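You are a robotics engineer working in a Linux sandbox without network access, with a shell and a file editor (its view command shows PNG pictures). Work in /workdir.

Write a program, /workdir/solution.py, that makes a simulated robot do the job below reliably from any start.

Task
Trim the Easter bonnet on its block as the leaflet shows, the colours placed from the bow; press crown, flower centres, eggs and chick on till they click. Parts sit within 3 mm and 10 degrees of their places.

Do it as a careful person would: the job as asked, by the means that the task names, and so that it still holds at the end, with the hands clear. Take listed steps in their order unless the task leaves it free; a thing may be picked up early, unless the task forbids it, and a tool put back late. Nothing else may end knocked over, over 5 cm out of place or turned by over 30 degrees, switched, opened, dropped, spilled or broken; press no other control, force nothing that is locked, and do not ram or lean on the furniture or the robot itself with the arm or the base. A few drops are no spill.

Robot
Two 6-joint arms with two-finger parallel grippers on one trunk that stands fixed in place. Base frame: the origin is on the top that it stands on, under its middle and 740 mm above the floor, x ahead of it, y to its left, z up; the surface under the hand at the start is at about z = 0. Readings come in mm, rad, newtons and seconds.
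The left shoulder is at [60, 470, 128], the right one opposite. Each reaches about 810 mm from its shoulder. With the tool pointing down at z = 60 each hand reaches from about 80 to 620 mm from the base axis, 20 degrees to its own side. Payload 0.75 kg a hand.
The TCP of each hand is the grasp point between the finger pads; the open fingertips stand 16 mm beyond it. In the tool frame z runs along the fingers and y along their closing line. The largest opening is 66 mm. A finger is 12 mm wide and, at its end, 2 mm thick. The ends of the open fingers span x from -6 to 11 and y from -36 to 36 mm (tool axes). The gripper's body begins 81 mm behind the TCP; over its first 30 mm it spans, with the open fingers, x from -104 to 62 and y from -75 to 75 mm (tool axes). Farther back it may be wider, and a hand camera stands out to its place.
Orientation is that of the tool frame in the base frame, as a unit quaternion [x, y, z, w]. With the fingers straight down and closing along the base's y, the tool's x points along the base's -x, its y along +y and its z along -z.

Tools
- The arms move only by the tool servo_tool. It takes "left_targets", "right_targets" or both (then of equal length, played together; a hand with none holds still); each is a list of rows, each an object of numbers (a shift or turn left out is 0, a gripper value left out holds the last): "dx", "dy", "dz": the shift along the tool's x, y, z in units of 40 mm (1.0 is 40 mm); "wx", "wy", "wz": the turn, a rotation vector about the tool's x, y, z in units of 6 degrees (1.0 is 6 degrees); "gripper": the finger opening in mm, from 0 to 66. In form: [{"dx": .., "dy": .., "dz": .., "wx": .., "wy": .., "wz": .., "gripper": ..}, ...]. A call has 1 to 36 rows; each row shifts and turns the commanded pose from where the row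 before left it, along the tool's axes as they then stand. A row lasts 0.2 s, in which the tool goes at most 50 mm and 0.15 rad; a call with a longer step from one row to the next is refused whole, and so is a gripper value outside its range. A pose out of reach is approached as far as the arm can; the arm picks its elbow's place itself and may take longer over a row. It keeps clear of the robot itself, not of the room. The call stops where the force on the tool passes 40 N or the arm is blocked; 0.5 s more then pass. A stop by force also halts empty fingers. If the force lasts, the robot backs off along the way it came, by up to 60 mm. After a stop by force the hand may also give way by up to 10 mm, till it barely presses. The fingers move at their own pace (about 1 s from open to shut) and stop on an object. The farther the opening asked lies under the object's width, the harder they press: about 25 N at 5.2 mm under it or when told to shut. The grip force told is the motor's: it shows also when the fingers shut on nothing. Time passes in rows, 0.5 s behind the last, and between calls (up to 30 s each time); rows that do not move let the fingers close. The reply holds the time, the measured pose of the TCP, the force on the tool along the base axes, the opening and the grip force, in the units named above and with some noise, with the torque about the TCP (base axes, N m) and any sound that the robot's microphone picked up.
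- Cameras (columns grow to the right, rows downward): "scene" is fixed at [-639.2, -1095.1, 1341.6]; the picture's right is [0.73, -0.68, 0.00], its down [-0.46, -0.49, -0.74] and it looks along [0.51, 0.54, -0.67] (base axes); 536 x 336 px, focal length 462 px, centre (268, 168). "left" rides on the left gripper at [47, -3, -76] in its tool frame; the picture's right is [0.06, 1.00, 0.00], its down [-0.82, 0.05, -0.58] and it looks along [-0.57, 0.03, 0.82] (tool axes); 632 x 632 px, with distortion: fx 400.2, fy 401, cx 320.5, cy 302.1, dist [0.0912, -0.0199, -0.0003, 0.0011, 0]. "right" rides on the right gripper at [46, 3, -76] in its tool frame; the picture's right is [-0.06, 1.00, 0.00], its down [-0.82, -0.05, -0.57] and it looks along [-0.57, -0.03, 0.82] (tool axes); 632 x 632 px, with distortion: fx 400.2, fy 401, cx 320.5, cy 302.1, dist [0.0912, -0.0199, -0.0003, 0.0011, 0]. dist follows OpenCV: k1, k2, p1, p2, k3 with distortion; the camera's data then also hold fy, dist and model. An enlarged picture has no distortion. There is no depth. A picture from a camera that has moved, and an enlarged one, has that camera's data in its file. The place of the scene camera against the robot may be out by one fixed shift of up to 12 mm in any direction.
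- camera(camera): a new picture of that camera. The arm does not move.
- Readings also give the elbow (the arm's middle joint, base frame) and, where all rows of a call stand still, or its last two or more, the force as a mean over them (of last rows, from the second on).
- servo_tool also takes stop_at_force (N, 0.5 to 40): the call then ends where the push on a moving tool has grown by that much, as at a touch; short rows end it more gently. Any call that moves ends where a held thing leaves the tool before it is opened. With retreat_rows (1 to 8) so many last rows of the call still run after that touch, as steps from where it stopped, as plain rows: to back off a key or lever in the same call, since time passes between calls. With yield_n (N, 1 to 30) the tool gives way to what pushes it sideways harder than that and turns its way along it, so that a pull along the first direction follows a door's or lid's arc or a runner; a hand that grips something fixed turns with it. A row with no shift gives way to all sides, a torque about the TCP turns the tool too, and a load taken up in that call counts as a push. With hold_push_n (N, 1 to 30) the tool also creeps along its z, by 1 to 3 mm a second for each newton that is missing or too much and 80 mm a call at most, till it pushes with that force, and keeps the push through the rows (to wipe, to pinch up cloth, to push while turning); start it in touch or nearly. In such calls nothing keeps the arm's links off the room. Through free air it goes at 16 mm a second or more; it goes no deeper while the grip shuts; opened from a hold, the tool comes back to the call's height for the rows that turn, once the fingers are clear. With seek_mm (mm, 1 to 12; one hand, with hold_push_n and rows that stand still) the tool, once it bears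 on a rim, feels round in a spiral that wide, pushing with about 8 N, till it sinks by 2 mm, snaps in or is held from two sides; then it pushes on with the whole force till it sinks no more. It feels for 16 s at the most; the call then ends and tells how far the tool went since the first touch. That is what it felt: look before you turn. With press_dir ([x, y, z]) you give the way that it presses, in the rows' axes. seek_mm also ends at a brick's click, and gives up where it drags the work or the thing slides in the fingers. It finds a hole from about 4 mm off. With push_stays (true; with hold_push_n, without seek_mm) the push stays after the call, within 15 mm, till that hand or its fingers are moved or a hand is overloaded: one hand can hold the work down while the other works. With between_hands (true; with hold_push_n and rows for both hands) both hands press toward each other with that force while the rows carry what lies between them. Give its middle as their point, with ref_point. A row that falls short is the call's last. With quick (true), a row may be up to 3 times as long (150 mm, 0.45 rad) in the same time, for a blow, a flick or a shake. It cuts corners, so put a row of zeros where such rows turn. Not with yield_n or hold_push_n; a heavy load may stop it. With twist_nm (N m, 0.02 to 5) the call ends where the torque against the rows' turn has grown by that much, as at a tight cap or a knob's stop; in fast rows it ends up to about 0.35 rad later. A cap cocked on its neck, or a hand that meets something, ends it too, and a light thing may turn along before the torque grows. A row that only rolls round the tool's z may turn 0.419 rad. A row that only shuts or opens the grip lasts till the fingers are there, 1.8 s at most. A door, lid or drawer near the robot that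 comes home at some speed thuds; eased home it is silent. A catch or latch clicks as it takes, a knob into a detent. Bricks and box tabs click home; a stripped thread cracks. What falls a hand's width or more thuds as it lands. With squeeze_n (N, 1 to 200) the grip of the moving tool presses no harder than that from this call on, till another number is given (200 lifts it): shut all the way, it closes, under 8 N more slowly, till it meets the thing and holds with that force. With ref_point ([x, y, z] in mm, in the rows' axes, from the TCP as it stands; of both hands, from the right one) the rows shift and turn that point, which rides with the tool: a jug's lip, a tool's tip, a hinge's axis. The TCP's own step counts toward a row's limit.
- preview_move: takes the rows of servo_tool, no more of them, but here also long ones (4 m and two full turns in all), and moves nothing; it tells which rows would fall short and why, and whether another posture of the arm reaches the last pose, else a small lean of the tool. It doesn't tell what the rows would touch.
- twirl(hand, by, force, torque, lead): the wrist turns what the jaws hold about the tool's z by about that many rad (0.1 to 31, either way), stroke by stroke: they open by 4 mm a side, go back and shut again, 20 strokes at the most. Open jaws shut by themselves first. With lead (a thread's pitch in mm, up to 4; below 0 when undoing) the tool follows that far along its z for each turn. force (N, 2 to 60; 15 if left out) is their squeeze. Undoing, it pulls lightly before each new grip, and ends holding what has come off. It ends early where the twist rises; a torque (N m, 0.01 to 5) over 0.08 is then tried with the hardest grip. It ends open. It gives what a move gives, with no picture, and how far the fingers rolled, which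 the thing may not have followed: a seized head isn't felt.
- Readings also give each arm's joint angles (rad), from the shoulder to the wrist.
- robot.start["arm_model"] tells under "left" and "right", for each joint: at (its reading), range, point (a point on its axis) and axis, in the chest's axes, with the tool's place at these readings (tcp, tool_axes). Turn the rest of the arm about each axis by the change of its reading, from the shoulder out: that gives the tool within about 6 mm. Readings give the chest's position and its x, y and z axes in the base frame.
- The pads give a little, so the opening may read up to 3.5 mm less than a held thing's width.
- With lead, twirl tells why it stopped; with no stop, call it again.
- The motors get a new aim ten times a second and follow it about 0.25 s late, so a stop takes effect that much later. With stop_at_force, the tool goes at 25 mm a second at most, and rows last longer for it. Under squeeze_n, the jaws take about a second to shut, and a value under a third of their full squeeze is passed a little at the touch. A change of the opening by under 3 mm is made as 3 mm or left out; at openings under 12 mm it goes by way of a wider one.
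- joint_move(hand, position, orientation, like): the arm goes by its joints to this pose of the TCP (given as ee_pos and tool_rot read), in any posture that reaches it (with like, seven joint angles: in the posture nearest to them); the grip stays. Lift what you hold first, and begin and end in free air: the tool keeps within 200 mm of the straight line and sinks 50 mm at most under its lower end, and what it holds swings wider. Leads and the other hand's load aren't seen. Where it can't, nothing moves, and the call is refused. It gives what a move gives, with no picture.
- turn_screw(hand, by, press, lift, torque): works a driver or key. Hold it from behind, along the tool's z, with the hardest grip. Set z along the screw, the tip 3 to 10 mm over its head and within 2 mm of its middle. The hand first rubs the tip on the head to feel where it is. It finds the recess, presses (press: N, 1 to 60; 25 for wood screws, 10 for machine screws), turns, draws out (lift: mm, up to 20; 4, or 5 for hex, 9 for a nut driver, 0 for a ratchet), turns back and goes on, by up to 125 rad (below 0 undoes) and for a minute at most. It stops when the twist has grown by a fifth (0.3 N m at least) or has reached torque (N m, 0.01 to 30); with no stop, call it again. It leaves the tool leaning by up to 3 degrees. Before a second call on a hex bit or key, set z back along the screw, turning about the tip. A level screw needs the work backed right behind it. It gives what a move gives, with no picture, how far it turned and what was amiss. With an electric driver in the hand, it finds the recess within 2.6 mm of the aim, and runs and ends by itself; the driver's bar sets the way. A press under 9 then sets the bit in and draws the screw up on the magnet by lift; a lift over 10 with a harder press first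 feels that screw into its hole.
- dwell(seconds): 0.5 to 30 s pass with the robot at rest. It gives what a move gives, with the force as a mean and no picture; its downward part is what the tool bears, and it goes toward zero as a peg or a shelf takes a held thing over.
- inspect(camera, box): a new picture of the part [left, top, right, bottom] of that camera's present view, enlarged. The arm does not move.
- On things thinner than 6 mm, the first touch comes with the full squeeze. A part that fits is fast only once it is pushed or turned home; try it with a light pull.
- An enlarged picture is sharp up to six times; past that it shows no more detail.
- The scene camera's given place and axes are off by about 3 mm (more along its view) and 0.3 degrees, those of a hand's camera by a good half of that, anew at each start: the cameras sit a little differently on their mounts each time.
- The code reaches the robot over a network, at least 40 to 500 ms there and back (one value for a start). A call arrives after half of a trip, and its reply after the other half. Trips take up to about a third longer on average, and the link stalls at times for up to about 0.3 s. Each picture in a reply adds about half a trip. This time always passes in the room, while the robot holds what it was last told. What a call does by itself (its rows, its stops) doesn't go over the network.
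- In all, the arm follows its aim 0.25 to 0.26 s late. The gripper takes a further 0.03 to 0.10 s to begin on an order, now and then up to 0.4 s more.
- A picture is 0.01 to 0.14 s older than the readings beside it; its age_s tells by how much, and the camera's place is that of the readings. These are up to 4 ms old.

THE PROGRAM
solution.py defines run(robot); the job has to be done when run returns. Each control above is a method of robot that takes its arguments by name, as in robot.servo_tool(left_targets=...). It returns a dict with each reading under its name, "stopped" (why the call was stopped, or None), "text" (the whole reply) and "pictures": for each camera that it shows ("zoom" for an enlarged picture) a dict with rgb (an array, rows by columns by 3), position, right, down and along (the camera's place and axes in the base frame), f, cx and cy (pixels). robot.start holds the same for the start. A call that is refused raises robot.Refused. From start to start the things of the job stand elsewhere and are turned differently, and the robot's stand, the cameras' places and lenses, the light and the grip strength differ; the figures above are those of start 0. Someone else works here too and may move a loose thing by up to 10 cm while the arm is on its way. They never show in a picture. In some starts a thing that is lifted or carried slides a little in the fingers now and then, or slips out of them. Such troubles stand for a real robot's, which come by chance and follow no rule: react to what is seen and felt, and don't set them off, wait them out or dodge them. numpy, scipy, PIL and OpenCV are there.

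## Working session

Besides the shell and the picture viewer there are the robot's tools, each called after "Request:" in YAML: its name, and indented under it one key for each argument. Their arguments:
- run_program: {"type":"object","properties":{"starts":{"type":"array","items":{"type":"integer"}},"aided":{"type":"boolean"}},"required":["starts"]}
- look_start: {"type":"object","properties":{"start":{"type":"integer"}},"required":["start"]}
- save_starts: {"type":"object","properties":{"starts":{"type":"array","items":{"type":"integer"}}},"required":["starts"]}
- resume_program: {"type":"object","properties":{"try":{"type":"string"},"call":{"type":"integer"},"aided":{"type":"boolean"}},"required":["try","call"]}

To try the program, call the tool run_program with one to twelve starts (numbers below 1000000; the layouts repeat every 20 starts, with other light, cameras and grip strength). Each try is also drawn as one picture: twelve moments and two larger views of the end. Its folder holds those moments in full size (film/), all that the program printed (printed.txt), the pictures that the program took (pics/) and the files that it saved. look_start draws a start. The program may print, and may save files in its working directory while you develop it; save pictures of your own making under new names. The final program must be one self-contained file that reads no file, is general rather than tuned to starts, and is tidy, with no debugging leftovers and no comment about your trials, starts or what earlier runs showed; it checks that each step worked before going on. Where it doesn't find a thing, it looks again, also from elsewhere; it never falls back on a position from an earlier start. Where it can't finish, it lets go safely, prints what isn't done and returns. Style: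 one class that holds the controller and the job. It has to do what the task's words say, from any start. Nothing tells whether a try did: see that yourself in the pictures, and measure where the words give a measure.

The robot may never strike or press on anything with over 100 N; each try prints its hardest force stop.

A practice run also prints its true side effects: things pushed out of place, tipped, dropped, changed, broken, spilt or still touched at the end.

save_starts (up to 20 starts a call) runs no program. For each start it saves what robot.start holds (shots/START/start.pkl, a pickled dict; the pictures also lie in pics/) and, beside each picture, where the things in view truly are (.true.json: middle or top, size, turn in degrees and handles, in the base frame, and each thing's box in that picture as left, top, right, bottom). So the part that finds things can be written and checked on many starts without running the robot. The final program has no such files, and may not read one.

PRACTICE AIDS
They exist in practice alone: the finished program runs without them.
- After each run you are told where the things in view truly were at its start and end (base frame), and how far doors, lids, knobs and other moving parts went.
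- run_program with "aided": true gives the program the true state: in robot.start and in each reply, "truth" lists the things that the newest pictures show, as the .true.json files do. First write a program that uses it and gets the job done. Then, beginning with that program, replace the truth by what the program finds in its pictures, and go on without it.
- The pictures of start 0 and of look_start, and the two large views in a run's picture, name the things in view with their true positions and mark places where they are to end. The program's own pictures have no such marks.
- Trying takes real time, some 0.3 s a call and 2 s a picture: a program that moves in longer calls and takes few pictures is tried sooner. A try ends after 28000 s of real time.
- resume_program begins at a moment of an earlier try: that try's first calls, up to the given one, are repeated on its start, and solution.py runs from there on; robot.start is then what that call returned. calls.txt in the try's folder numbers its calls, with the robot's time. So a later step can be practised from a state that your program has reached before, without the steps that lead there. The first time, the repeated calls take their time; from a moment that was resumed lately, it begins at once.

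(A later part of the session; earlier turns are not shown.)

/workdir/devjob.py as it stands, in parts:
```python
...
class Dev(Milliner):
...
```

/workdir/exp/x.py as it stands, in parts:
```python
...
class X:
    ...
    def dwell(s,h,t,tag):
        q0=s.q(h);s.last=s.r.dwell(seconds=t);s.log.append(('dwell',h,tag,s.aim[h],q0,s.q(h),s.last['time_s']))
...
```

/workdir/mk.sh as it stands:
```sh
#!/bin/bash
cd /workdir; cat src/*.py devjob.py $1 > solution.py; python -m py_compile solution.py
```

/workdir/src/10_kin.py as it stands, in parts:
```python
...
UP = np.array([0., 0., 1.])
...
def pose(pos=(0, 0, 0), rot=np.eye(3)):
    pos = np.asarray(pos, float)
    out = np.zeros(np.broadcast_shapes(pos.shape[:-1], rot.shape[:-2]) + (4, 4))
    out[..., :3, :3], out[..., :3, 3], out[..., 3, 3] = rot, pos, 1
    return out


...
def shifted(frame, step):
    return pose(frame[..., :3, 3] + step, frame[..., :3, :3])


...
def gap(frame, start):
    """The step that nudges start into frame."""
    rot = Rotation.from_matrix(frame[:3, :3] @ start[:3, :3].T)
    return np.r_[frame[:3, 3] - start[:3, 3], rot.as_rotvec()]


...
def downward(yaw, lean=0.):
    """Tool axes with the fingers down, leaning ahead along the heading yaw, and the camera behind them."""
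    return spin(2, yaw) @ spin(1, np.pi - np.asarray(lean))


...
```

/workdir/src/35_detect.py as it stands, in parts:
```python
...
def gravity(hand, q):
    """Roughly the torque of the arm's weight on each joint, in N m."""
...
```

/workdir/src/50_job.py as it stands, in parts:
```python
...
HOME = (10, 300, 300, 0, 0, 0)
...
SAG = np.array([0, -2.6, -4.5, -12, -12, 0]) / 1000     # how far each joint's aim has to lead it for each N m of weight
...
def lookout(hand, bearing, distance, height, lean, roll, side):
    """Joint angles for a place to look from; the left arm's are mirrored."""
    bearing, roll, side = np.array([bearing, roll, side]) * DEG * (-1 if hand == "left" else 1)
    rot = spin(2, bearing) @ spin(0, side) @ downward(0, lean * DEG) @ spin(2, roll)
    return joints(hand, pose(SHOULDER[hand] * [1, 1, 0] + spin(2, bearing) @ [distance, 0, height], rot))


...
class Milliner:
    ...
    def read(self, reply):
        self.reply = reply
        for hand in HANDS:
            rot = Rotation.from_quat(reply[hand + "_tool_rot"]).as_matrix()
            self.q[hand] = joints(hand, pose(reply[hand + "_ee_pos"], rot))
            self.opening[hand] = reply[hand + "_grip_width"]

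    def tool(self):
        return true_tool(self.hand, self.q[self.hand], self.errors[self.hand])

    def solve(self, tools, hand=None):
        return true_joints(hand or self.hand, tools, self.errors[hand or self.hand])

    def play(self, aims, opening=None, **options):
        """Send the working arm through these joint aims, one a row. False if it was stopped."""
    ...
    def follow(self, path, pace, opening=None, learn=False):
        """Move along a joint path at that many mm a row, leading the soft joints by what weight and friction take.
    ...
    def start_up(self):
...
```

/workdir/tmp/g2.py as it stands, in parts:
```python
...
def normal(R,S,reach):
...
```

```bash
cd /workdir; cat src/35_detect.py
```

```text
# ---------------------------------------------------------------- finding things

COUNT = {("block", "wood"): 1, ("brim", "straw"): 1, ("crown", "straw"): 1, ("band", "lilac"): 1, ("nest", "brown"): 1,
         ("leaf", "green"): 3, ("large", "pink"): 1, ("large", "lilac"): 1, ("large", "purple"): 1,
         ("small", "purple"): 1, ("small", "white"): 1, ("small", "pink"): 1, ("centre", "gold"): 3,
         ("chick", "gold"): 1, ("egg", "blue"): 1, ("egg", "orange"): 1, ("egg", "lime"): 1}
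ROLLING = ("egg", "centre", "chick")
WORK_AREA = (np.array([150., 100.]), 800.)


def middle(kind, frame):
    return frame[..., :3, 3] + frame[..., :3, 2] * SHAPES[kind].height / 2


def standing(place, yaw):
    return pose(place, spin(2, yaw))


def lying(kind, place, yaw):
    """The part on its side with its middle over the place and its top toward the heading yaw; the chick lies face down."""
    form, rot = SHAPES[kind], spin(2, yaw) @ spin(1, np.pi / 2)
    return pose(place + UP * form.radius - rot[..., 2] * form.height / 2, rot)


def stances(kind, place):
    """The ways in which the part may rest at that place."""
    period = SHAPES[kind].period if kind != "brim" else 0
    upright = [standing(place, yaw) for yaw in (np.arange(6) * period / 6 if period else [0.])]
    return upright + [lying(kind, place, yaw) for yaw in np.arange(16 * (kind in ROLLING)) * np.pi / 8]


def silhouette(view, form, frame):
    mask = np.zeros(view.label.shape, np.uint8)
    for solid in form.solids[None]:
        hull = cv2.convexHull(np.float32(np.clip(project(view, carry(frame, solid)), -4000, 4000)))
        cv2.fillConvexPoly(mask, np.int32(hull * 16), 1, shift=4)
    return mask


def hide(view, form, frame, margin=2):
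    """Mark what this shape covers in the picture as not to be seen."""
    if (frame[:3, 3] - view.frame[:3, 3]) @ view.frame[:3, 2] > form.radius / 2:
        view.label[cv2.dilate(silhouette(view, form, frame), np.ones((2 * margin + 1,) * 2)) > 0] = LABEL["dark"]


def bow_heading(view, frame):
    """Heading of the red bow on a brim that lies at that pose; None if the picture doesn't show it."""
    angle = np.arange(360) * DEG
    arcs = np.stack([circle(radius, 5, 360) for radius in range(80, 92, 2)])
    red = np.mean(labels_at(view, project(view, carry(frame, arcs))) == LABEL["red"], 0)
    if red.sum() < 3:
        return None
    return heading(frame[:3, 0]) + np.angle(red @ np.exp(1j * angle))


def judge(view, sort, found):
    """Add how much of the fitted part shows, has its colour, and has bare table around it; and one figure for all that."""
    form = SHAPES[sort[0]]
    labels = view.label[silhouette(view, form, found.frame) > 0]
    clear = labels != LABEL["dark"]
    points, normals = outline(view, form.solids[None], found.frame)
    around = labels_at(view, project(view, carry(found.frame, points)) + 4 * normals)
    found.sort, found.view, found.area = sort, view, clear.sum()
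    found.shown = np.mean(labels_at(view, project(view, carry(found.frame, points)) - 3 * normals) != LABEL["dark"])
    found.filled = is_colour(labels, sort[1], True).sum() / (clear.sum() + 1)
    found.bare = np.sum(around == LABEL["table"]) / (np.sum(around != LABEL["dark"]) + 1)
    found.quality = found.share * found.filled
    return found


def slack_of(kind, frame):
    """How far the pose of a resting part is free to differ from the one assumed."""
    return np.r_[20, 20, 6 if kind in ROLLING else 1, [0.15 if tilt(frame) > 0.1 else 0.01] * 2, 0.3]


def examine(view, sort, place, around, doubt=0.):
    """The best fit of this sort of part within about around mm of the place. Doubt (0 to 1) is that in the camera's pose."""
    kind, colour = sort
    form = SHAPES[kind]
    ranked = search(view, form, colour, stances(kind, place), around)
    best = None
    for score, frame in ranked[:3 if kind in ROLLING else 1]:
        if score < max(0.45, ranked[0][0] - 0.12):
            break
        slack = slack_of(kind, frame) + doubt * np.array([0, 0, 30, 0.08, 0.08, 0])
        size = form.radius * view.focal[0] / norm(frame[:3, 3] - view.frame[:3, 3])
        coarse = [size * 0.3 * doubt + 8, size * 0.15 * doubt + 8] if doubt > 0.5 else []
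        found = fit([view], form, colour, frame, slack, [*coarse, max(4, size / 8), 4, 2.5, 2])
        if kind == "brim" and (bow := bow_heading(view, found.frame)) is not None:
            frame = found.frame @ standing(np.zeros(3), bow - heading(found.frame[:3, 0]))
            found = fit([view], form, colour, frame, slack, (5, 3, 2, 2))
            found.bow = True
        judge(view, sort, found)
        found.quality += 0.5 * (score - ranked[0][0])
        if best is None or found.quality > best.quality:
            best = found
    return best


def spot(view, sorts, doubt=0., near=None):
    """All parts of these sorts that the picture shows on the table (within a (centre, radius), if given)."""
    results, bare = [], cv2.integral(np.uint8(view.label == LABEL["table"]))
    for colour in dict.fromkeys(sort[1] for sort in sorts):
        mask = np.uint8(view.label == LABEL[colour] if colour == "lime" else is_colour(view.label, colour))
        for _ in range(3):
            mask = cv2.morphologyEx(cv2.morphologyEx(mask, cv2.MORPH_CLOSE, np.ones((3, 3))), cv2.MORPH_OPEN, np.ones((3, 3)))
            count, blobs, stats, centres = cv2.connectedComponentsWithStats(mask)
            for k in range(1, count):
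                left, top = np.maximum(stats[k, :2] - stats[k, 2:4].max(), 0)
                right, bottom = np.minimum(stats[k, :2] + stats[k, 2:4] + stats[k, 2:4].max(), view.size)
                on_table = bare[bottom, right] - bare[top, right] - bare[bottom, left] + bare[top, left] > stats[k, 4] / 2
                fits = []
                for sort in (sort for sort in sorts if sort[1] == colour and stats[k, 4] > 30 and on_table):
                    form = SHAPES[sort[0]]
                    place = at_height(view, centres[k], min(form.radius, form.height / 2))
                    if place is None or norm(place[:2] - (near or WORK_AREA)[0][:2]) > (near or WORK_AREA)[1]:
                        continue
                    distance = norm(place - view.frame[:3, 3])
                    fill = stats[k, 4] * (distance / view.focal[0]) ** 2 / (np.pi * form.radius ** 2)
                    if distance < 650 and view.frame[2, 3] > 0.45 * distance and 0.2 < fill < 5:
                        fits.append(examine(view, sort, np.r_[place[:2], 0], form.radius * 1.2, doubt))
                best = max(filter(None, fits), key=lambda found: found.quality, default=None)
                if best and best.quality > 0.35 and best.shown > 0.3:
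                    results.append(best)
                    mask[cv2.dilate(silhouette(view, SHAPES[best.sort[0]], best.frame), np.ones((5, 5))) > 0] = 0
                else:
                    mask[blobs == k] = 0
    return results


def coloured(view, sort, frame):
    """The share of the part's silhouette that has its colour; None if the picture shows less than half of it."""
    form = SHAPES[sort[0]]
    points = np.vstack(form.solids[None])[::7]
    points = carry(frame, points if sort[0] == "band" else points * 0.75 + np.array([0, 0, points[:, 2].mean()]) * 0.25)
    labels = labels_at(view, project(view, points))
    clear = (labels != LABEL["dark"]) & ((points - view.frame[:3, 3]) @ view.frame[:3, 2] > 20)
    return np.mean(is_colour(labels[clear], sort[1], True)) if clear.mean() > 0.5 else None


def apart(one, other):
    return norm(middle(one.sort[0], one.frame) - middle(other.sort[0], other.frame))


def clash(one, other):
    """Whether these two can't both be where they seem to be."""
    sizes = sorted(SHAPES[found.sort[0]].radius for found in (one, other))
    nested = (one.sort[0] in ROLLING) != (other.sort[0] in ROLLING) and one.sort[1] != other.sort[1]
    return apart(one, other) < 0.7 * sum(sizes) and not nested


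def gather(sightings, views, known=()):
    """Merge what several pictures show into things, and keep the best attested ones that are not among the known."""
    groups = []
    for found in sorted(sightings, key=lambda found: -found.quality * found.points ** 0.3):
        alike = [group for group in groups if group[0].sort == found.sort and clash(group[0], found)]
        alike[0].append(found) if alike else groups.append([found])
    candidates = []
    for group in groups:
        sort, form, shown = group[0].sort, SHAPES[group[0].sort[0]], [found.view for found in group[:5]]
        trials = [fit(shown, form, sort[1], found.frame, slack_of(sort[0], found.frame), (5, 3, 2))
                  for found in group[:3 if sort[0] in ROLLING else 1]]
        best = max(trials, key=lambda trial: trial.share)
        shares = [share for view in views if (share := coloured(view, sort, best.frame)) is not None]
        if shares and np.median(shares) > 0.5:
            score = np.mean(shares) * np.sqrt(len(group)) * np.mean([found.quality for found in group[:3]]) * best.share
            candidates.append(SimpleNamespace(sort=sort, kind=sort[0], frame=best.frame, score=score))
    things = list(known)
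    for thing in sorted(candidates, key=lambda thing: -thing.score):
        wanted = sum(other.sort == thing.sort for other in things) < COUNT[thing.sort]
        if wanted and thing.score > 0.2 and not any(clash(thing, other) for other in things):
            things.append(thing)
    return things[len(known):]


# ---------------------------------------------------------------- calibration
# An arm's errors: six joint offsets, the sag of three joints, and nudges of its stand and of its hand.

ERROR_SPREAD = np.r_[0.02, 0.02, 0.02, 0.05, 0.04, 0.06, 0.002, 0.002, 0.01, [6.] * 3, [0.008] * 3, 0.3, 0.3, 0.5, [0.004] * 3]


def gravity(hand, q):
    """Roughly the torque of the arm's weight on each joint, in N m."""
    tool, axes, points = links(hand, q)
    masses = [(7.8, 3, points[..., 1, :] * 0.35 + points[..., 2, :] * 0.65),
              (7.4, 3, points[..., 2, :] * 0.45 + points[..., 3, :] * 0.55),
              (8.8, 5, points[..., 3, :] + 80 * tool[..., :3, 2])]
    torque = np.zeros(q.shape)
    for (weight, _, centre), last in zip(masses, (2, 3, 5)):
        moment = np.cross(centre[..., None, :] - points, [0, 0, -weight / 1000])
        torque[..., :last] += np.sum(moment * axes, -1)[..., :last]
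    return torque


def joint_error(hand, q, errors):
    return errors[:6] + gravity(hand, q) * [0, errors[6], errors[7], errors[8], errors[8], 0]


def stand(hand, errors):
    return nudged(pose(SHOULDER[hand]), errors[9:15]) @ pose(-SHOULDER[hand])


def flange(errors):
    return nudged(pose(FINGERTIP), errors[15:]) @ pose(-FINGERTIP)


def true_tool(hand, q, errors):
    return stand(hand, errors) @ links(hand, q + joint_error(hand, q, errors))[0] @ flange(errors)


def true_joints(hand, tool, errors):
    """The joint readings at which the TCP truly has that pose."""
    q = joints(hand, inv(stand(hand, errors)) @ tool @ inv(flange(errors)))
    return q - joint_error(hand, q, errors)


def mount_by_fingers(views, mount, opening):
    """The camera's pose on the tool, put right by where the fingers are in all of these pictures."""
    view = SimpleNamespace(**{**vars(views[0]), "frame": mount, "rgb": np.median([view.rgb for view in views], 0)})
    return inv(fit([view], fingers(opening), "dark", pose(), [3, 3, 3, 0.001, 0.001, 0.001], (24, 12, 6, 3, 2)).frame) @ mount


def calibrate(sightings, mounts, errors):
    """Both arms' errors, from fits of things that stand on the table and that several pictures show."""
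    marks, index = [], []
    for found in sightings:
        near = [k for k, mark in enumerate(marks) if mark.sort == found.sort
                and (COUNT[mark.sort] == 1 or norm(mark.frame[:2, 3] - found.frame[:2, 3]) < 35)]
        index.append(near[0] if near else len(marks))
        marks += [] if near else [found]
    index = np.array(index)
    local = np.array([inv(found.view.frame) @ found.frame for found in sightings])
    q = np.array([found.view.q for found in sightings])
    left = np.array([found.view.hand == "left" for found in sightings])
    period = np.array([np.pi / 3 * (SHAPES[found.sort[0]].period == np.pi / 3) for found in sightings])
    roots = []
    for found, turns in zip(sightings, period):
        floor = np.diag(np.square([0.25, 0.25, 0.25, 0.002, 0.002, 0.005 if turns else 10.]))
        axes = np.kron(np.eye(2), found.view.frame[:3, :3])
        firm = axes.T @ found.information @ inv(np.eye(6) + floor @ found.information) @ axes
        values, vectors = np.linalg.eigh((firm + firm.T) / 2)
        roots.append(np.sqrt(np.maximum(values, 0))[:, None] * vectors.T)
    roots, size = np.array(roots), len(ERROR_SPREAD)

    def residuals(x):
        cameras = np.zeros_like(local)
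        for hand, mine, own in zip(HANDS, (left, ~left), x[:2 * size].reshape(2, -1) * ERROR_SPREAD):
            cameras[mine] = true_tool(hand, q[mine], own) @ mounts[hand]
        frames, mark = cameras @ local, x[2 * size:].reshape(-1, 3)[index]
        off = np.c_[frames[:, :2, 3] - mark[:, :2], frames[:, 2, 3], -frames[:, 1, 2], frames[:, 0, 2],
                    wrap(heading(frames[:, :3, 0]) - mark[:, 2] / 50, np.pi / 3) * (period > 0)]
        return (roots @ (off.reshape(-1, 2, 3) @ cameras[:, :3, :3]).reshape(-1, 6, 1))[..., 0]

    x = np.r_[np.concatenate([errors[hand] / ERROR_SPREAD for hand in HANDS]),
              np.ravel([[*mark.frame[:2, 3], 50 * heading(mark.frame[:3, 0])] for mark in marks])]
    prior = np.r_[np.ones(2 * size), np.zeros(3 * len(marks))]
    for width in (100, 30, 10, 5, 3, 3, 3, 3):
        now = residuals(x)
        weight = 1 / np.sqrt(1 + np.sum(now ** 2, 1, keepdims=True) / width ** 2)
        slope = np.array([((residuals(x + step) - now) * weight).ravel() for step in np.eye(len(x)) * 1e-4]) * 1e4
        x = x - np.linalg.solve(slope @ slope.T + np.diag(prior + 1e-4), slope @ (now * weight).ravel() + prior * x)
    return dict(zip(HANDS, x[:2 * size].reshape(2, -1) * ERROR_SPREAD)), norm(residuals(x))
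```

```bash
cd /workdir; cat src/40_space.py src/45_grips.py; cat exp/e11.py exp/e12.py exp/e13.py; cat mont.py
```

```text
# ---------------------------------------------------------------- room to move

CELL, CORNER, CELLS = 2.5, np.array([-300., -900.]), (420, 760)
GRID = CORNER + CELL * np.stack(np.meshgrid(*map(np.arange, CELLS), indexing="ij"), -1)
TIERS = np.array([0, 5, 10, 17, 26, 40, 54, 68, 85, 105, 130, 170, 220, 290, 380, 600])
CLUTTER_HEIGHT, SLAT_HEIGHT, RACK_HEIGHT, RACK_PIN_HEIGHT = 68., 40., 10., 17.


def paint(heights, points, height, combine=np.maximum):
    """Raise (or lower) the map to that height within the convex hull of the points."""
    hull = cv2.convexHull(np.float32((points[:, 1::-1] - CORNER[::-1]) / CELL))
    mask = cv2.fillConvexPoly(np.zeros(CELLS, np.uint8), np.int32(hull * 16), 1, shift=4) > 0
    heights[mask] = combine(heights[mask], height)


def smooth(mask, *passes):
    for operation, size in passes:
        mask = cv2.morphologyEx(np.uint8(mask), operation, np.ones(size))
    return mask > 0


def count_colours(views, things):
    """For each cell, in how many pictures it is bare, brown, anything but bare, behind a part, or wood a little higher up."""
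    ground, counts = np.dstack([GRID, np.zeros(CELLS)]), np.zeros((6, *CELLS))
    for view in views:
        sight = ground - view.frame[:3, 3]
        steep = (sight @ view.frame[:3, 2] > 0.6 * norm(sight)) & (view.frame[2, 3] > 0.35 * norm(sight))
        pixels, masked = project(view, ground[steep]), SimpleNamespace(**{**vars(view), "label": view.label.copy()})
        for thing in things:
            hide(masked, SHAPES[thing.kind], thing.frame, 5)
        plain, labels = labels_at(view, pixels), labels_at(masked, pixels)
        above = labels_at(masked, project(view, ground[steep] + UP * SLAT_HEIGHT / 2))
        counts[:, steep] += [plain == LABEL["table"], labels == LABEL["brown"], ~np.isin(labels, [LABEL["table"], LABEL["dark"]]),
                             labels != plain, above == LABEL["wood"], above != LABEL["dark"]]
    return counts


def chart_room(views, things):
    """Height map of all that isn't a part of the job, from where the pictures show bare table and where they don't."""
    bare, brown, other, shaded, wood, seen = count_colours(views, things)
    free = smooth((bare > 0.1 * other) | (shaded > 0) & (other == 0), (cv2.MORPH_OPEN, (2, 2)), (cv2.MORPH_CLOSE, (2, 2)))
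    slats = smooth((wood > 0.6 * seen) & (wood > 1), (cv2.MORPH_OPEN, (2, 2)), (cv2.MORPH_DILATE, (5, 5)))
    heights = np.where(free, slats * SLAT_HEIGHT, CLUTTER_HEIGHT)
    strips = smooth((brown > 0.5 * other) & ~free, (cv2.MORPH_OPEN, (4, 4)), (cv2.MORPH_CLOSE, (1, 25)))
    count, blobs = cv2.connectedComponents(np.uint8(strips))
    for k in range(1, count):
        centre, sides, angle = cv2.minAreaRect(np.float32(GRID[blobs == k]))
        if 200 < max(sides) < 330 and 25 < min(sides) < 60 and centre[0] > 350:
            rack = standing([*centre, 0], angle * DEG + np.pi / 2 * (sides[1] > sides[0]))
            corners = np.array([[x, y, 0] for x in (-1, 1) for y in (-1, 1)])
            paint(heights, carry(rack, corners * [310 - max(sides) / 2, 28, 0]), RACK_HEIGHT, np.minimum)
            paint(heights, carry(rack, corners * [149, 19, 0]), RACK_HEIGHT)
            for along in np.arange(-2.5, 3) * 51.6:
                paint(heights, carry(rack, circle(1.5, 0, 8, (along, 0))), RACK_PIN_HEIGHT)
    wall = smooth((heights >= CLUTTER_HEIGHT) & (GRID[..., 0] > 480), (cv2.MORPH_OPEN, (17, 5)))
    foot = np.min(np.where(wall, GRID[..., 0], 750), 0, keepdims=True)
    beyond = GRID[..., 0] - cv2.morphologyEx(foot, cv2.MORPH_OPEN, np.ones((1, 17)))
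    heights = np.where(beyond > -12, np.maximum(heights * (beyond < -5), 1.75 * (beyond + 16)), heights)
    heights[GRID[..., 1] > GRID[smooth(free, (cv2.MORPH_OPEN, (9, 9)))][:, 1].max()] = 900
    for centre, radius, height in (((0, 0), 45, 54), ((0, 0), 22, 900), (SHOULDER["left"], 62, 170), (SHOULDER["right"], 62, 170)):
        paint(heights, circle(radius, 0, at=centre), height)
    return heights


def distance_field(heights):
    """For each tier and cell, how far the nearest thing on the map is; below zero inside of one."""
    level = []
    for tier in TIERS:
        solid = np.uint8(heights >= max(tier, 1))
        outside, inside = (cv2.distanceTransform(mask, cv2.DIST_L2, 5) for mask in (1 - solid, solid))
        level.append(CELL * np.minimum(outside - inside - 0.5 + solid, 100))
    return np.float32([np.min([level[k], *(np.hypot(np.maximum(level[j], 0), tier - TIERS[j]) for j in range(k))], 0)
                       for k, tier in enumerate(TIERS)])


def posts_of(thing):
    """Upright cylinders (x, y, radius, top) that hold the thing between them."""
    form = SHAPES[thing.kind]
    if tilt(thing.frame) > 0.5:
        rows = [(0, 0, form.radius, form.height * share) for share in (0.3, 0.5, 0.7)]
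    elif thing.kind == "brim":
        rows = [(0, 0, 95, SHEET), (0, 0, 23.5, 17.4), (83, 0, 10, 7)]
        rows += [(*solid[-12:, :2].mean(0), 2.5, solid[-1, 2]) for solid in form.solids["darker"]]
    else:
        rows = {"block": [(0, 0, 78, BLOCK_TOP), (0, 0, 21, 67)], "crown": [(0, 0, 27.5, CROWN_TOP), (0, 0, 2.5, CROWN_PIN_TOP)]
                }.get(thing.kind, [(0, 0, form.radius, form.height)])
    rows = np.array(rows, float)
    tops = carry(thing.frame, rows[:, [0, 1, 3]])
    return np.c_[tops[:, :2], rows[:, 2], tops[:, 2] + rows[:, 2] * np.sin(tilt(thing.frame))]


def hand_balls(opening):
    """Balls (x, y, z, radius) in the tool frame that cover the hand, with more to spare the farther back they are."""
    balls = [(0, 0, -130, 50), (0, 0, -200, 55), (-102, 0, -102, 9), (-80, 0, -119, 26)]
    for side in (-1, 1):
        for back in (0, 5, 11, 19, 30, 44):
            section = finger_section(back) + [0, opening / 2, 0]
            points = [*section[1::2], section[1::2].mean(0), *(section[::2] if back < 10 else [])]
            balls += [(x, side * y, z, 0.08 * back) for x, y, z in points]
        balls += [(x, side * (opening / 2 + 20), -52, 18) for x in (-16, 18)]
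        balls += [(0, side * 55, -92, 32), (0, side * 18, -92, 32)]
        balls += [(x, side * 10, z, 8) for x, z in ((42, -74), (60, -74), (60, -90))]
        balls += [(x, side * 28, z, 9) for x, z in ((-60, -102), (-81, -102), (-102, -102), (-102, -136))]
    return np.array(balls)


def clearance(room, points, radii=0.):
    """How far sets of balls stay off the things on the map and the posts."""
    cell = np.clip(np.rint((points[..., :2] - CORNER) / CELL).astype(int), 0, np.array(CELLS) - 1)
    level = np.interp(points[..., 2], TIERS[:-1], np.arange(len(TIERS) - 1))
    below, above = (room.field[level.astype(int) + k, cell[..., 0], cell[..., 1]] for k in (0, 1))
    free = below + (above - below) * (level % 1)
    low, high = points.reshape(-1, 3).min(0) - 60, points.reshape(-1, 3).max(0) + 60
    for x, y, radius, top in room.posts:
        if low[0] - radius < x < high[0] + radius and low[1] - radius < y < high[1] + radius and top > low[2]:
            out, up = np.hypot(points[..., 0] - x, points[..., 1] - y) - radius, points[..., 2] - top
            free = np.minimum(free, np.where((out > 0) & (up > 0), np.hypot(out, up), np.maximum(out, up)))
    return np.min(free - radii, -1)


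def leeway_in(room, tools, balls):
    """How far the balls on a tool at these poses stay off all things and the table, which fingertips may come near."""
    points = carry(tools, balls[:, :3])
    return np.minimum(clearance(room, points, balls[:, 3]), np.min(points[..., 2] - balls[:, 3] + 5 * (balls[:, 3] < 3), -1))
# ---------------------------------------------------------------- grips and paths

# Height on the upright part where the pads meet it, how far the fingertips reach past that, and its width there.
GRIPS = {"brim": (11, 6, 47), "crown": (18, 6, 55), "band": (7, 4.5, 62), "nest": (7.5, 4.5, 45), "leaf": (5.5, 3, 46),
         "large": (13, 4, 51), "small": (16, 5, 33), "egg": (13.6, 6, 25.4), "centre": (17, 5, 16), "chick": (15, 5.5, 28)}
LEANS = np.array([0, 12, -12, 23, -23, 34, -34, 41, -41, 46, -46, 51, -51, 56, -56]) * DEG
MAX_LEAN, SEAT_LEAN, HOVER, WIDEST = 57 * DEG, 25 * DEG, 50., 66.


def grips(kind, frame):
    """Poses of the TCP from which the fingers, closing level, can take the part; and how wide it is between them."""
    (height, depth, width), form = GRIPS[kind], SHAPES[kind]
    if tilt(frame) < 1:
        count, first = {"leaf": (6, 0), "large": (6, np.pi / 6), "small": (6, np.pi / 6), "chick": (4, 0)}.get(kind, (24, 0))
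        ways = [(heading(frame[:3, 0]) + first + k * 2 * np.pi / count, height, depth, width) for k in range(count)]
    else:
        along, depth = heading(frame[:3, 2]), 4.
        ways = [(along + way, min(height, 13.6), depth, width) for way in (0, np.pi)]
        ways += [(along + way, form.height / 2, depth, form.height) for way in (-np.pi / 2, np.pi / 2) if kind != "chick"]
    leans = LEANS if kind in ROLLING else LEANS[:5]
    yaw, height, depth, width = np.repeat(ways, len(leans), 0).T
    lean = np.tile(leans, len(ways))
    rot = downward(yaw, lean)
    tips = frame[:3, 3] + frame[:3, 2] * height[:, None] + rot[..., 2] * depth[:, None]
    floor = frame[2, 3] if tilt(frame) < 1 else middle(kind, frame)[2] - form.radius
    tips[:, 2] = np.maximum(tips[:, 2], floor + 1.5 + 4.8 * np.abs(np.sin(lean)))
    return pose(tips - rot @ FINGERTIP, rot), width


def variants(kind, frame):
    """The poses in which the part is just as right as in this one."""
    period = SHAPES[kind].period if kind != "brim" and SHAPES[kind].period else np.pi / 12
    return frame @ pose(rot=spin(2, np.arange(round(2 * np.pi / period)) * period))


def leeway(q):
    """How far the nearest joint is from its limit; below zero out of reach."""
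    return np.nan_to_num(np.minimum(q - JOINT_LOW, JOINT_HIGH - q).min(-1), nan=-1)


def lean_of(tools):
    return np.pi - tilt(tools)


def between(start, end, count=9):
    step = gap(end, start)
    return np.array([nudged(start, step * share) for share in np.linspace(0, 1, count)])


def strides(hand, path):
    """How long each step of a joint path is, with turns counted at 330 mm to the rad."""
    tools = links(hand, path)[0]
    cos = (np.sum(tools[1:, :3, :3] * tools[:-1, :3, :3], (1, 2)) - 1) / 2
    return np.maximum(norm(np.diff(tools[:, :3, 3], axis=0)), 330 * np.arccos(np.clip(cos, -1, 1))) + 1e-6


def part_balls(kind):
    form = SHAPES[kind]
    levels = [(form.radius, 0)] if kind == "brim" else [(form.radius * 0.7, 0), (form.radius, form.height / 2), (0, form.height)]
    return np.c_[lathe(levels, 30 if kind == "brim" else 10), np.zeros(30)]
def run(robot):
    m=Dev(robot);m.start_up();m.survey();m.save('survey')
    for t in m.things: print(t.sort,t.frame[:3,3],round(tilt(t.frame)/DEG),round(t.score,2))
def press_test(m):
    h=m.hand;aim0=m.aim[h].copy();t0=m.tool()
    for F in (6,12,18,24,30):
        r=m.robot.servo_tool(**{h+'_targets':[{}]*10},hold_push_n=F);m.read(r);m.note('push',F,gap(m.tool(),t0),r[h+'_force'],r[h+'_ft_torque'],r['stopped'],m.opening[h]);print(r['text'][-400:] if F==6 else '')
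        if 'click' in r['text']: break
def run(robot):
    m=Dev(robot,'/workdir/runs/014_start1/ck_54.pkl')
    for step in STEPS[:2]:
        th=[t for t in m.things if t.sort==step[0] and not t.step][0];mv=m.plan(th,step)
        print(step,m.pick(th,mv));m.save();print(m.slip_on(step,mv.goal));m.save()
        if th.kind=='crown':
            h=m.hand;q0=m.q[h].copy();t0=m.tool()
            for d in (10,20,30,45,60):
                m.play(np.array([m.solve(shifted(t0,-UP*d))]*2));r=m.reply
                m.note('over',d,gap(m.tool(),t0),r[h+'_force'],r[h+'_ft_torque'],(m.aim[h]-m.q[h])*1000,m.q[h],m.opening[h])
                if 'click' in r['text']: print(r['text'],[k for k in r]);break
            m.glide(m.tool())
        m.let_go(50);th.step=step;m.refit(m.look(),th);m.save()
def run(robot):
    m=Dev(robot);m.start_up();m.note=lambda *a:None;rng=np.random.default_rng(0);L=[]
    for h,P,yaw in(('left',[334,23,130],-1),('left',[300,300,60],0),('right',[334,-23,130],1.5),('right',[200,-250,60],0)):
        m.hand=h;T=pose(P,downward(yaw));m.follow(np.linspace(m.q[h],m.solve(T),20),26)
        for k in range(3):
            T1=shifted(T,rng.normal(size=3)*[3,3,1]);m.glide(shifted(T1,UP*20));out=[]
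            for i in range(4):
                q0=m.q[h];lead=m.lead[h].copy();m.glide(T1,learn=True);out.append(gap(T1,m.tool())[:3].round(1));L.append((h,q0,m.solve(T1),m.q[h],lead))
            m.glide(shifted(T1,-UP*10),3,learn=True)
            print(*out,'|',gap(shifted(T1,-UP*10),m.tool())[:3].round(1))
        print((m.lead[h].mean(0)*1000).round(1),((m.lead[h][1]-m.lead[h][0])*500).round(1),gravity(h,m.q[h]))
        m.follow(np.linspace(m.q[h],lookout(h,*HOME),20),26)
    pickle.dump(L,open('log.pkl','wb'))
import sys,cv2,numpy as np,glob
# usage: mont.py cols scale files...
cols=int(sys.argv[1]); sc=float(sys.argv[2]); fs=sys.argv[3:]
ims=[]
for f in fs:
    im=cv2.imread(f); im=cv2.resize(im,None,fx=sc,fy=sc,interpolation=cv2.INTER_CUBIC if sc>1 else cv2.INTER_AREA)
    cv2.putText(im,f.split('/')[-1][:-4],(4,16),0,0.5,(0,0,255),1,cv2.LINE_AA); ims.append(im)
H=max(i.shape[0] for i in ims);W=max(i.shape[1] for i in ims)
rows=(len(ims)+cols-1)//cols
M=np.zeros((rows*H,cols*W,3),np.uint8)
for k,i in enumerate(ims): M[k//cols*H:k//cols*H+i.shape[0],k%cols*W:k%cols*W+i.shape[1]]=i
cv2.imwrite('/workdir/tmp/m.png',M)
```

View /workdir/start0/pics/000_scene.png

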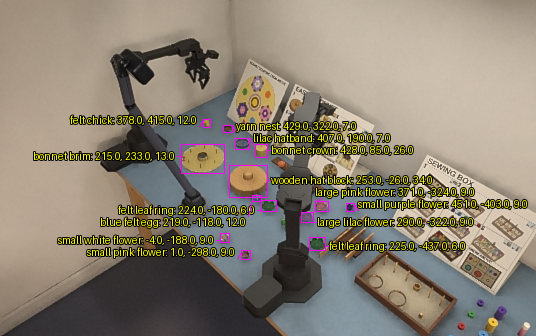

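```bash
cd /workdir; ls runs; ls tmp | head -80; ls exp; ls shots | head -30; ls shots/0 shots/0/* ; ls runs/015_start1 runs/015_start1/pics | head -60
```

```text
002_start1
003_start1
004_start1
005_start1
006_start1
007_start1
007_start13
008_start1
008_start13
008_start15
008_start5
009_start10
009_start16
010_start0
010_start1
010_start2
010_start3
010_start4
010_start5
010_start6
010_start7
010_start8
010_start9
011_start7
011_start8
012_start7
013_start10
014_start1
014_start4
015_start1
016_start1
017_start1
018_start1
019_start1
020_start1
020_start5
a.py
a.txt
b.txt
best_009_start10.pkl
best_010_start0.pkl
best_010_start1.pkl
best_010_start2.pkl
best_010_start3.pkl
best_010_start4.pkl
best_010_start5.pkl
best_010_start6.pkl
best_010_start7.pkl
best_010_start8.pkl
best_010_start9.pkl
c2_009_start10.pkl
c2_010_start0.pkl
c2_010_start1.pkl
c2_010_start2.pkl
c2_010_start3.pkl
c2_010_start4.pkl
c2_010_start5.pkl
c2_010_start6.pkl
c2_010_start7.pkl
c2_010_start8.pkl
c2_010_start9.pkl
cal.pkl
cal.py
cal010_0.pkl
cal010_8.pkl
cal2.py
cal3.py
cal_009_start10.pkl
cal_010_start0.pkl
cal_010_start1.pkl
cal_010_start2.pkl
cal_010_start3.pkl
cal_010_start4.pkl
cal_010_start5.pkl
cal_010_start6.pkl
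cal_010_start7.pkl
cal_010_start8.pkl
cal_010_start9.pkl
col.py
fr.py
fr2.py
fr3.py
g1.py
g2.py
geo.json
h_010_start0.pkl
h_010_start1.pkl
h_010_start2.pkl
h_010_start3.pkl
h_010_start4.pkl
h_010_start5.pkl
h_010_start6.pkl
h_010_start7.pkl
h_010_start8.pkl
h_010_start9.pkl
k.py
m.png
m0.png
m1.png
m2.png
o.py
p1.py
rd.py
src_old
t1.py
t2.py
t3.py
t4.py
t5.py
t6.py
t7.py
t8.py
t9.py
base.py
e1.py
e10.py
e11.py
e12.py
e13.py
e2.py
e3.py
e4.py
e5.py
e6.py
e7.py
e8.py
e9.py
vis.py
x.py
0
1
10
11
12
13
14
15
16
17
18
19
2
3
4
5
6
7
8
9
shots/0/start.pkl

shots/0:
pics
start.pkl

shots/0/pics:
000_left.json
000_left.png
000_left.true.json
000_right.json
000_right.png
000_right.true.json
000_scene.json
000_scene.png
000_scene.true.json
runs/015_start1:
calls.txt
ck_103.pkl
ck_122.pkl
ck_66.pkl
ck_85.pkl
ck_88.pkl
d_100.jpg
d_103.jpg
d_105.jpg
d_113.jpg
d_122.jpg
d_57.jpg
d_63.jpg
d_66.jpg
d_68.jpg
d_76.jpg
d_85.jpg
d_88.jpg
d_90.jpg
film
film.png
pics
printed.txt
solution.py
v_100.pkl
v_103.pkl
v_105.pkl
v_113.pkl
v_122.pkl
v_57.pkl
v_63.pkl
v_66.pkl
v_68.pkl
v_76.pkl
v_85.pkl
v_88.pkl
v_90.pkl

runs/015_start1/pics:
075_left.json
075_left.png
082_left.json
082_left.png
085_left.json
085_left.png
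088_left.json
088_left.png
097_left.json
097_left.png
107_left.json
107_left.png
110_left.json
110_left.png
113_left.json
113_left.png
124_left.json
124_left.png
127_left.json
127_left.png
```

```bash
cd /workdir; ls runs/003_start1/pics runs/002_start1/pics runs/004_start1/pics| head -70; cat runs/015_start1/printed.txt | cut -c1-220 | tail -50
```

```text
runs/002_start1/pics:
000_left.json
000_left.png
000_right.json
000_right.png
000_scene.json
000_scene.png

runs/003_start1/pics:
000_left.json
000_left.png
000_right.json
000_right.png
000_scene.json
000_scene.png
001_zoom.json
001_zoom.png
002_zoom.json
002_zoom.png
003_zoom.json
003_zoom.png
004_zoom.json
004_zoom.png
005_zoom.json
005_zoom.png
006_zoom.json
006_zoom.png
007_zoom.json
007_zoom.png
009_left.json
009_left.png

runs/004_start1/pics:
000_left.json
000_left.png
000_right.json
000_right.png
000_scene.json
000_scene.png
002_zoom.json
002_zoom.png
003_zoom.json
003_zoom.png
004_zoom.json
004_zoom.png
005_zoom.json
005_zoom.png
007_right.json
007_right.png
009_right.json
009_right.png
010_zoom.json
010_zoom.png
011_zoom.json
011_zoom.png
012_zoom.json
012_zoom.png
[101 196s l] gripped crown 53.5 32.4 [ 1.08 -1.25  2.12 -0.   -0.01  0.  ]
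[103 198s l] hold 0.9 0.98 [ 0.08  0.03 -0.01 -0.    0.01  0.01] 53.5
(('crown', 'straw'), None) True
[103 198s l] checkpoint 
[103 198s l] route 154 154
[105 202s l] hold 0.92 0.98 [ 0.   -0.02  0.02  0.   -0.    0.01] 53.5
[105 202s l] bonnet brim 0.93 39.0 [ 0.32  0.55 -0.1  -0.    0.    0.01]
[106 204s l] settle 0 [  0.37  -1.18 -10.62]
[107 205s l] settle 1 [ 0.1  -1.68  1.16]
[108 206s l] settle 2 [-0.99  1.66 -1.89]
[109 208s l] settle 3 [ 1.2   0.54 -0.71]
[110 209s l] settle 4 [-0.08 -1.17  0.06]
[111 210s l] settle 5 [ 0.01 -1.28  0.66]
[113 211s l] hold 0.93 0.98 [-0.01 -0.01 -0.03  0.   -0.    0.  ] 53.5
[113 211s l] bonnet brim 0.78 60.0 [ 0.5  -0.06 -0.39  0.    0.   -0.  ]
[113 211s l] settle 0 [-1.2   1.85 -4.42]
[114 212s l] settle 1 [-0.   -0.2  -0.39]
[115 214s l] settle 2 [-0.01  1.71 -0.14]
[116 215s l] settle 3 [-0.51  0.69  0.41]
[117 216s l] settle 4 [-0.41  0.39  0.51]
[118 217s l] settle 5 [ 0.39 -0.63  2.29]
[120 220s l] entered [-0.17  2.25 -1.55  0.01  0.    0.  ] [-0.9, 2.6, -1.3]
[121 222s l] lowered [-0.59  0.17  0.6   0.   -0.   -0.  ] [0.8, -1.4, 0.4]
[122 222s l] hold 0.66 0.98 [0.17 0.03 0.07 0.   0.03 0.01] 53.5
True
[122 222s l] checkpoint 
[123 224s l] over 10 [ 0.01 -0.5  -0.2  -0.   -0.    0.  ] [-1.5, 2.1, 18.6] [0.76, 0.32, 0.07] [  0.93   9.65  17.27   0.05 -25.66  -3.14] [-1.08  0.54  1.31  0.16  1.13 -0.85] 53.5
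[124 225s l] over 20 [ 0.83 -1.6  -0.75 -0.01 -0.01 -0.01] [-4.8, 5.5, 27.6] [0.9, 0.29, 0.0] [  1.67  25.94  20.34  -3.27 -29.58  -7.3 ] [-1.08  0.54  1.32  0.16  1.11 -0.85] 53.5
[125 226s l] over 30 [ 1.05 -1.8  -1.28 -0.02 -0.02 -0.01] [-7.7, 9.9, 37.3] [0.9, 0.32, 0.01] [  2.46  42.94  22.94  -5.66 -39.52  -8.21] [-1.08  0.53  1.33  0.17  1.09 -0.86] 53.5
[126 226s l] stopped stopped in row 2 (left hand): the force on the tool passed its limit at 44 N (the readings are from after the stop); the commanded pose is now the measured one
[126 226s l] over 45 [ 2.06 -1.69 -3.28 -0.02 -0.03 -0.  ] [0.5, -1.0, -1.0] [-0.13, -0.12, -0.04] [0. 0. 0. 0. 0. 0.] [-1.08  0.53  1.34  0.17  1.08 -0.86] 53.5
Traceback (most recent call last):
  File "solution.py", line 1359, in run
    m.play(np.array([m.solve(shifted(t0,-UP*d))]*2));r=m.reply
    ~~~~~~^^^^^^^^^^^^^^^^^^^^^^^^^^^^^^^^^^^^^^^^^^
  File "solution.py", line 973, in play
    self.read(self.robot.servo_tool(**{self.hand + "_targets": rows}, **options))
              ~~~~~~~~~~~~~~~~~~~~~^^^^^^^^^^^^^^^^^^^^^^^^^^^^^^^^^^^^^^^^^^^^^
  File "solution.py", line 1317, in call
    r=getattr(s.robot,name)(**kw);s.n+=1;s.time=r.get('time_s',s.time)
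Refused: row 1 steps farther than a row can; nothing moved
```

View /workdir/runs/015_start1/d_113.jpg

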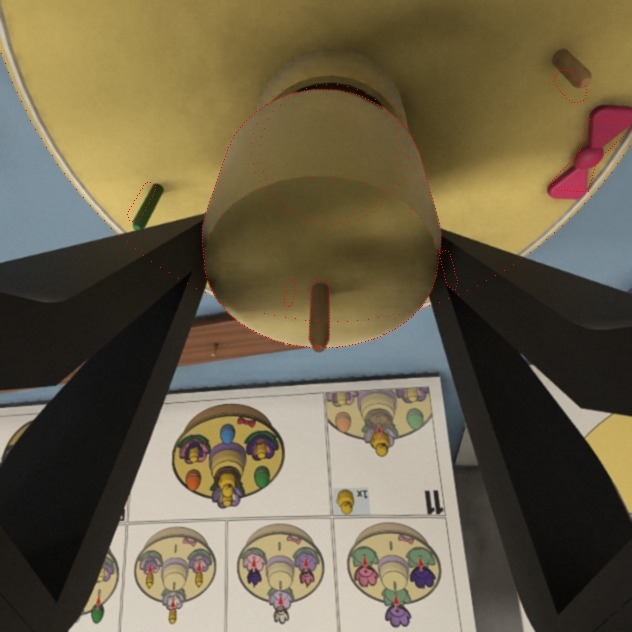

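```bash
cd /workdir; ls runs/004_start1/pics/*.png | wc -l; python mont.py 4 0.45 runs/004_start1/pics/*zoom.png; python -c "
import cv2;print(cv2.imread('/workdir/tmp/m.png').shape)"
```

```text
12
(568, 1136, 3)
```

View /workdir/tmp/m.png

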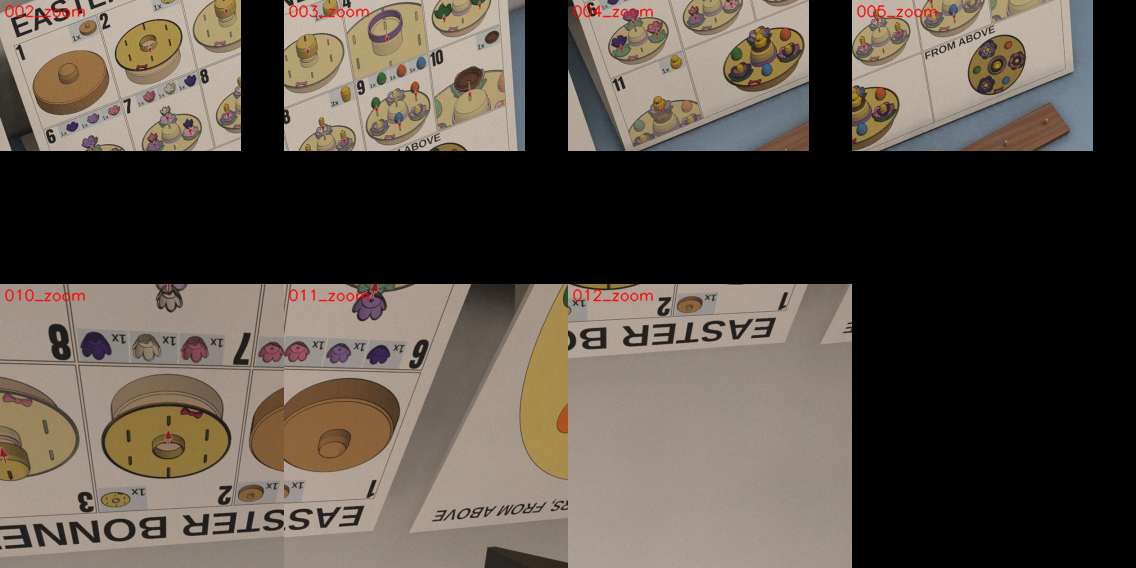

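```bash
cd /workdir; cat > exp/e14.py <<'EOF'
def run(robot):
    m=Dev(robot);m.start_up();m.note=lambda *a:None;rng=np.random.default_rng(0);L=[]
    SAG[:]=np.array([0,-2.6,-2.8,-12,-12,0])/1000
    for h,P,yaw in(('left',[334,23,130],-1),('left',[300,300,60],0),('left',[420,150,80],-2),('right',[334,-23,130],1.5),('right',[200,-250,60],0),('right',[400,-150,40],2.)):
        m.hand=h;T=pose(P,downward(yaw));m.follow(np.linspace(m.q[h],m.solve(T),20),26)
        for k in range(2):
            T1=shifted(T,rng.normal(size=3)*[3,3,1]);goal=m.solve(T1);way=goal-m.solve(shifted(T1,UP*10));sg=np.where(way<0,-1,1)
            way=sg*np.maximum(abs(way),0.004)
            stick=np.array([4.7,3+0.75*abs(gravity(h,goal)[1]),7,2,2,5])/1000
            lead=SAG*gravity(h,goal)+sg*stick;lead0=lead.copy();out=[]
            for i in range(4):
                back=goal+lead-way-2*sg*stick
                m.play(np.array([back,back,*[goal+lead-way*s for s in (0.7,0.4,0.15,0)]]))
                out.append(gap(T1,m.tool())[:3].round(1));L.append((h,goal,lead.copy(),m.q[h]))
                if i<3: lead+=goal-m.q[h]
            m.read(robot.dwell(seconds=4));cr=gap(T1,m.tool())[:3].round(1)
            d=[]
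            for a,b in((0,6),(6,20)):
                m.play(m.solve(np.array([shifted(T1,-UP*z) for z in np.arange(a+2,b+1,2)]))+lead);d.append(gap(shifted(T1,-UP*b),m.tool())[:3].round(1))
            print(*out,'creep',cr,'|',*d)
        print(((lead-lead0)*1000).round(1),sg)
        m.follow(np.linspace(m.q[h],lookout(h,*HOME),20),26)
    pickle.dump(L,open('log.pkl','wb'))
EOF
./mk.sh exp/e14.py
```

```text
(no output)
```

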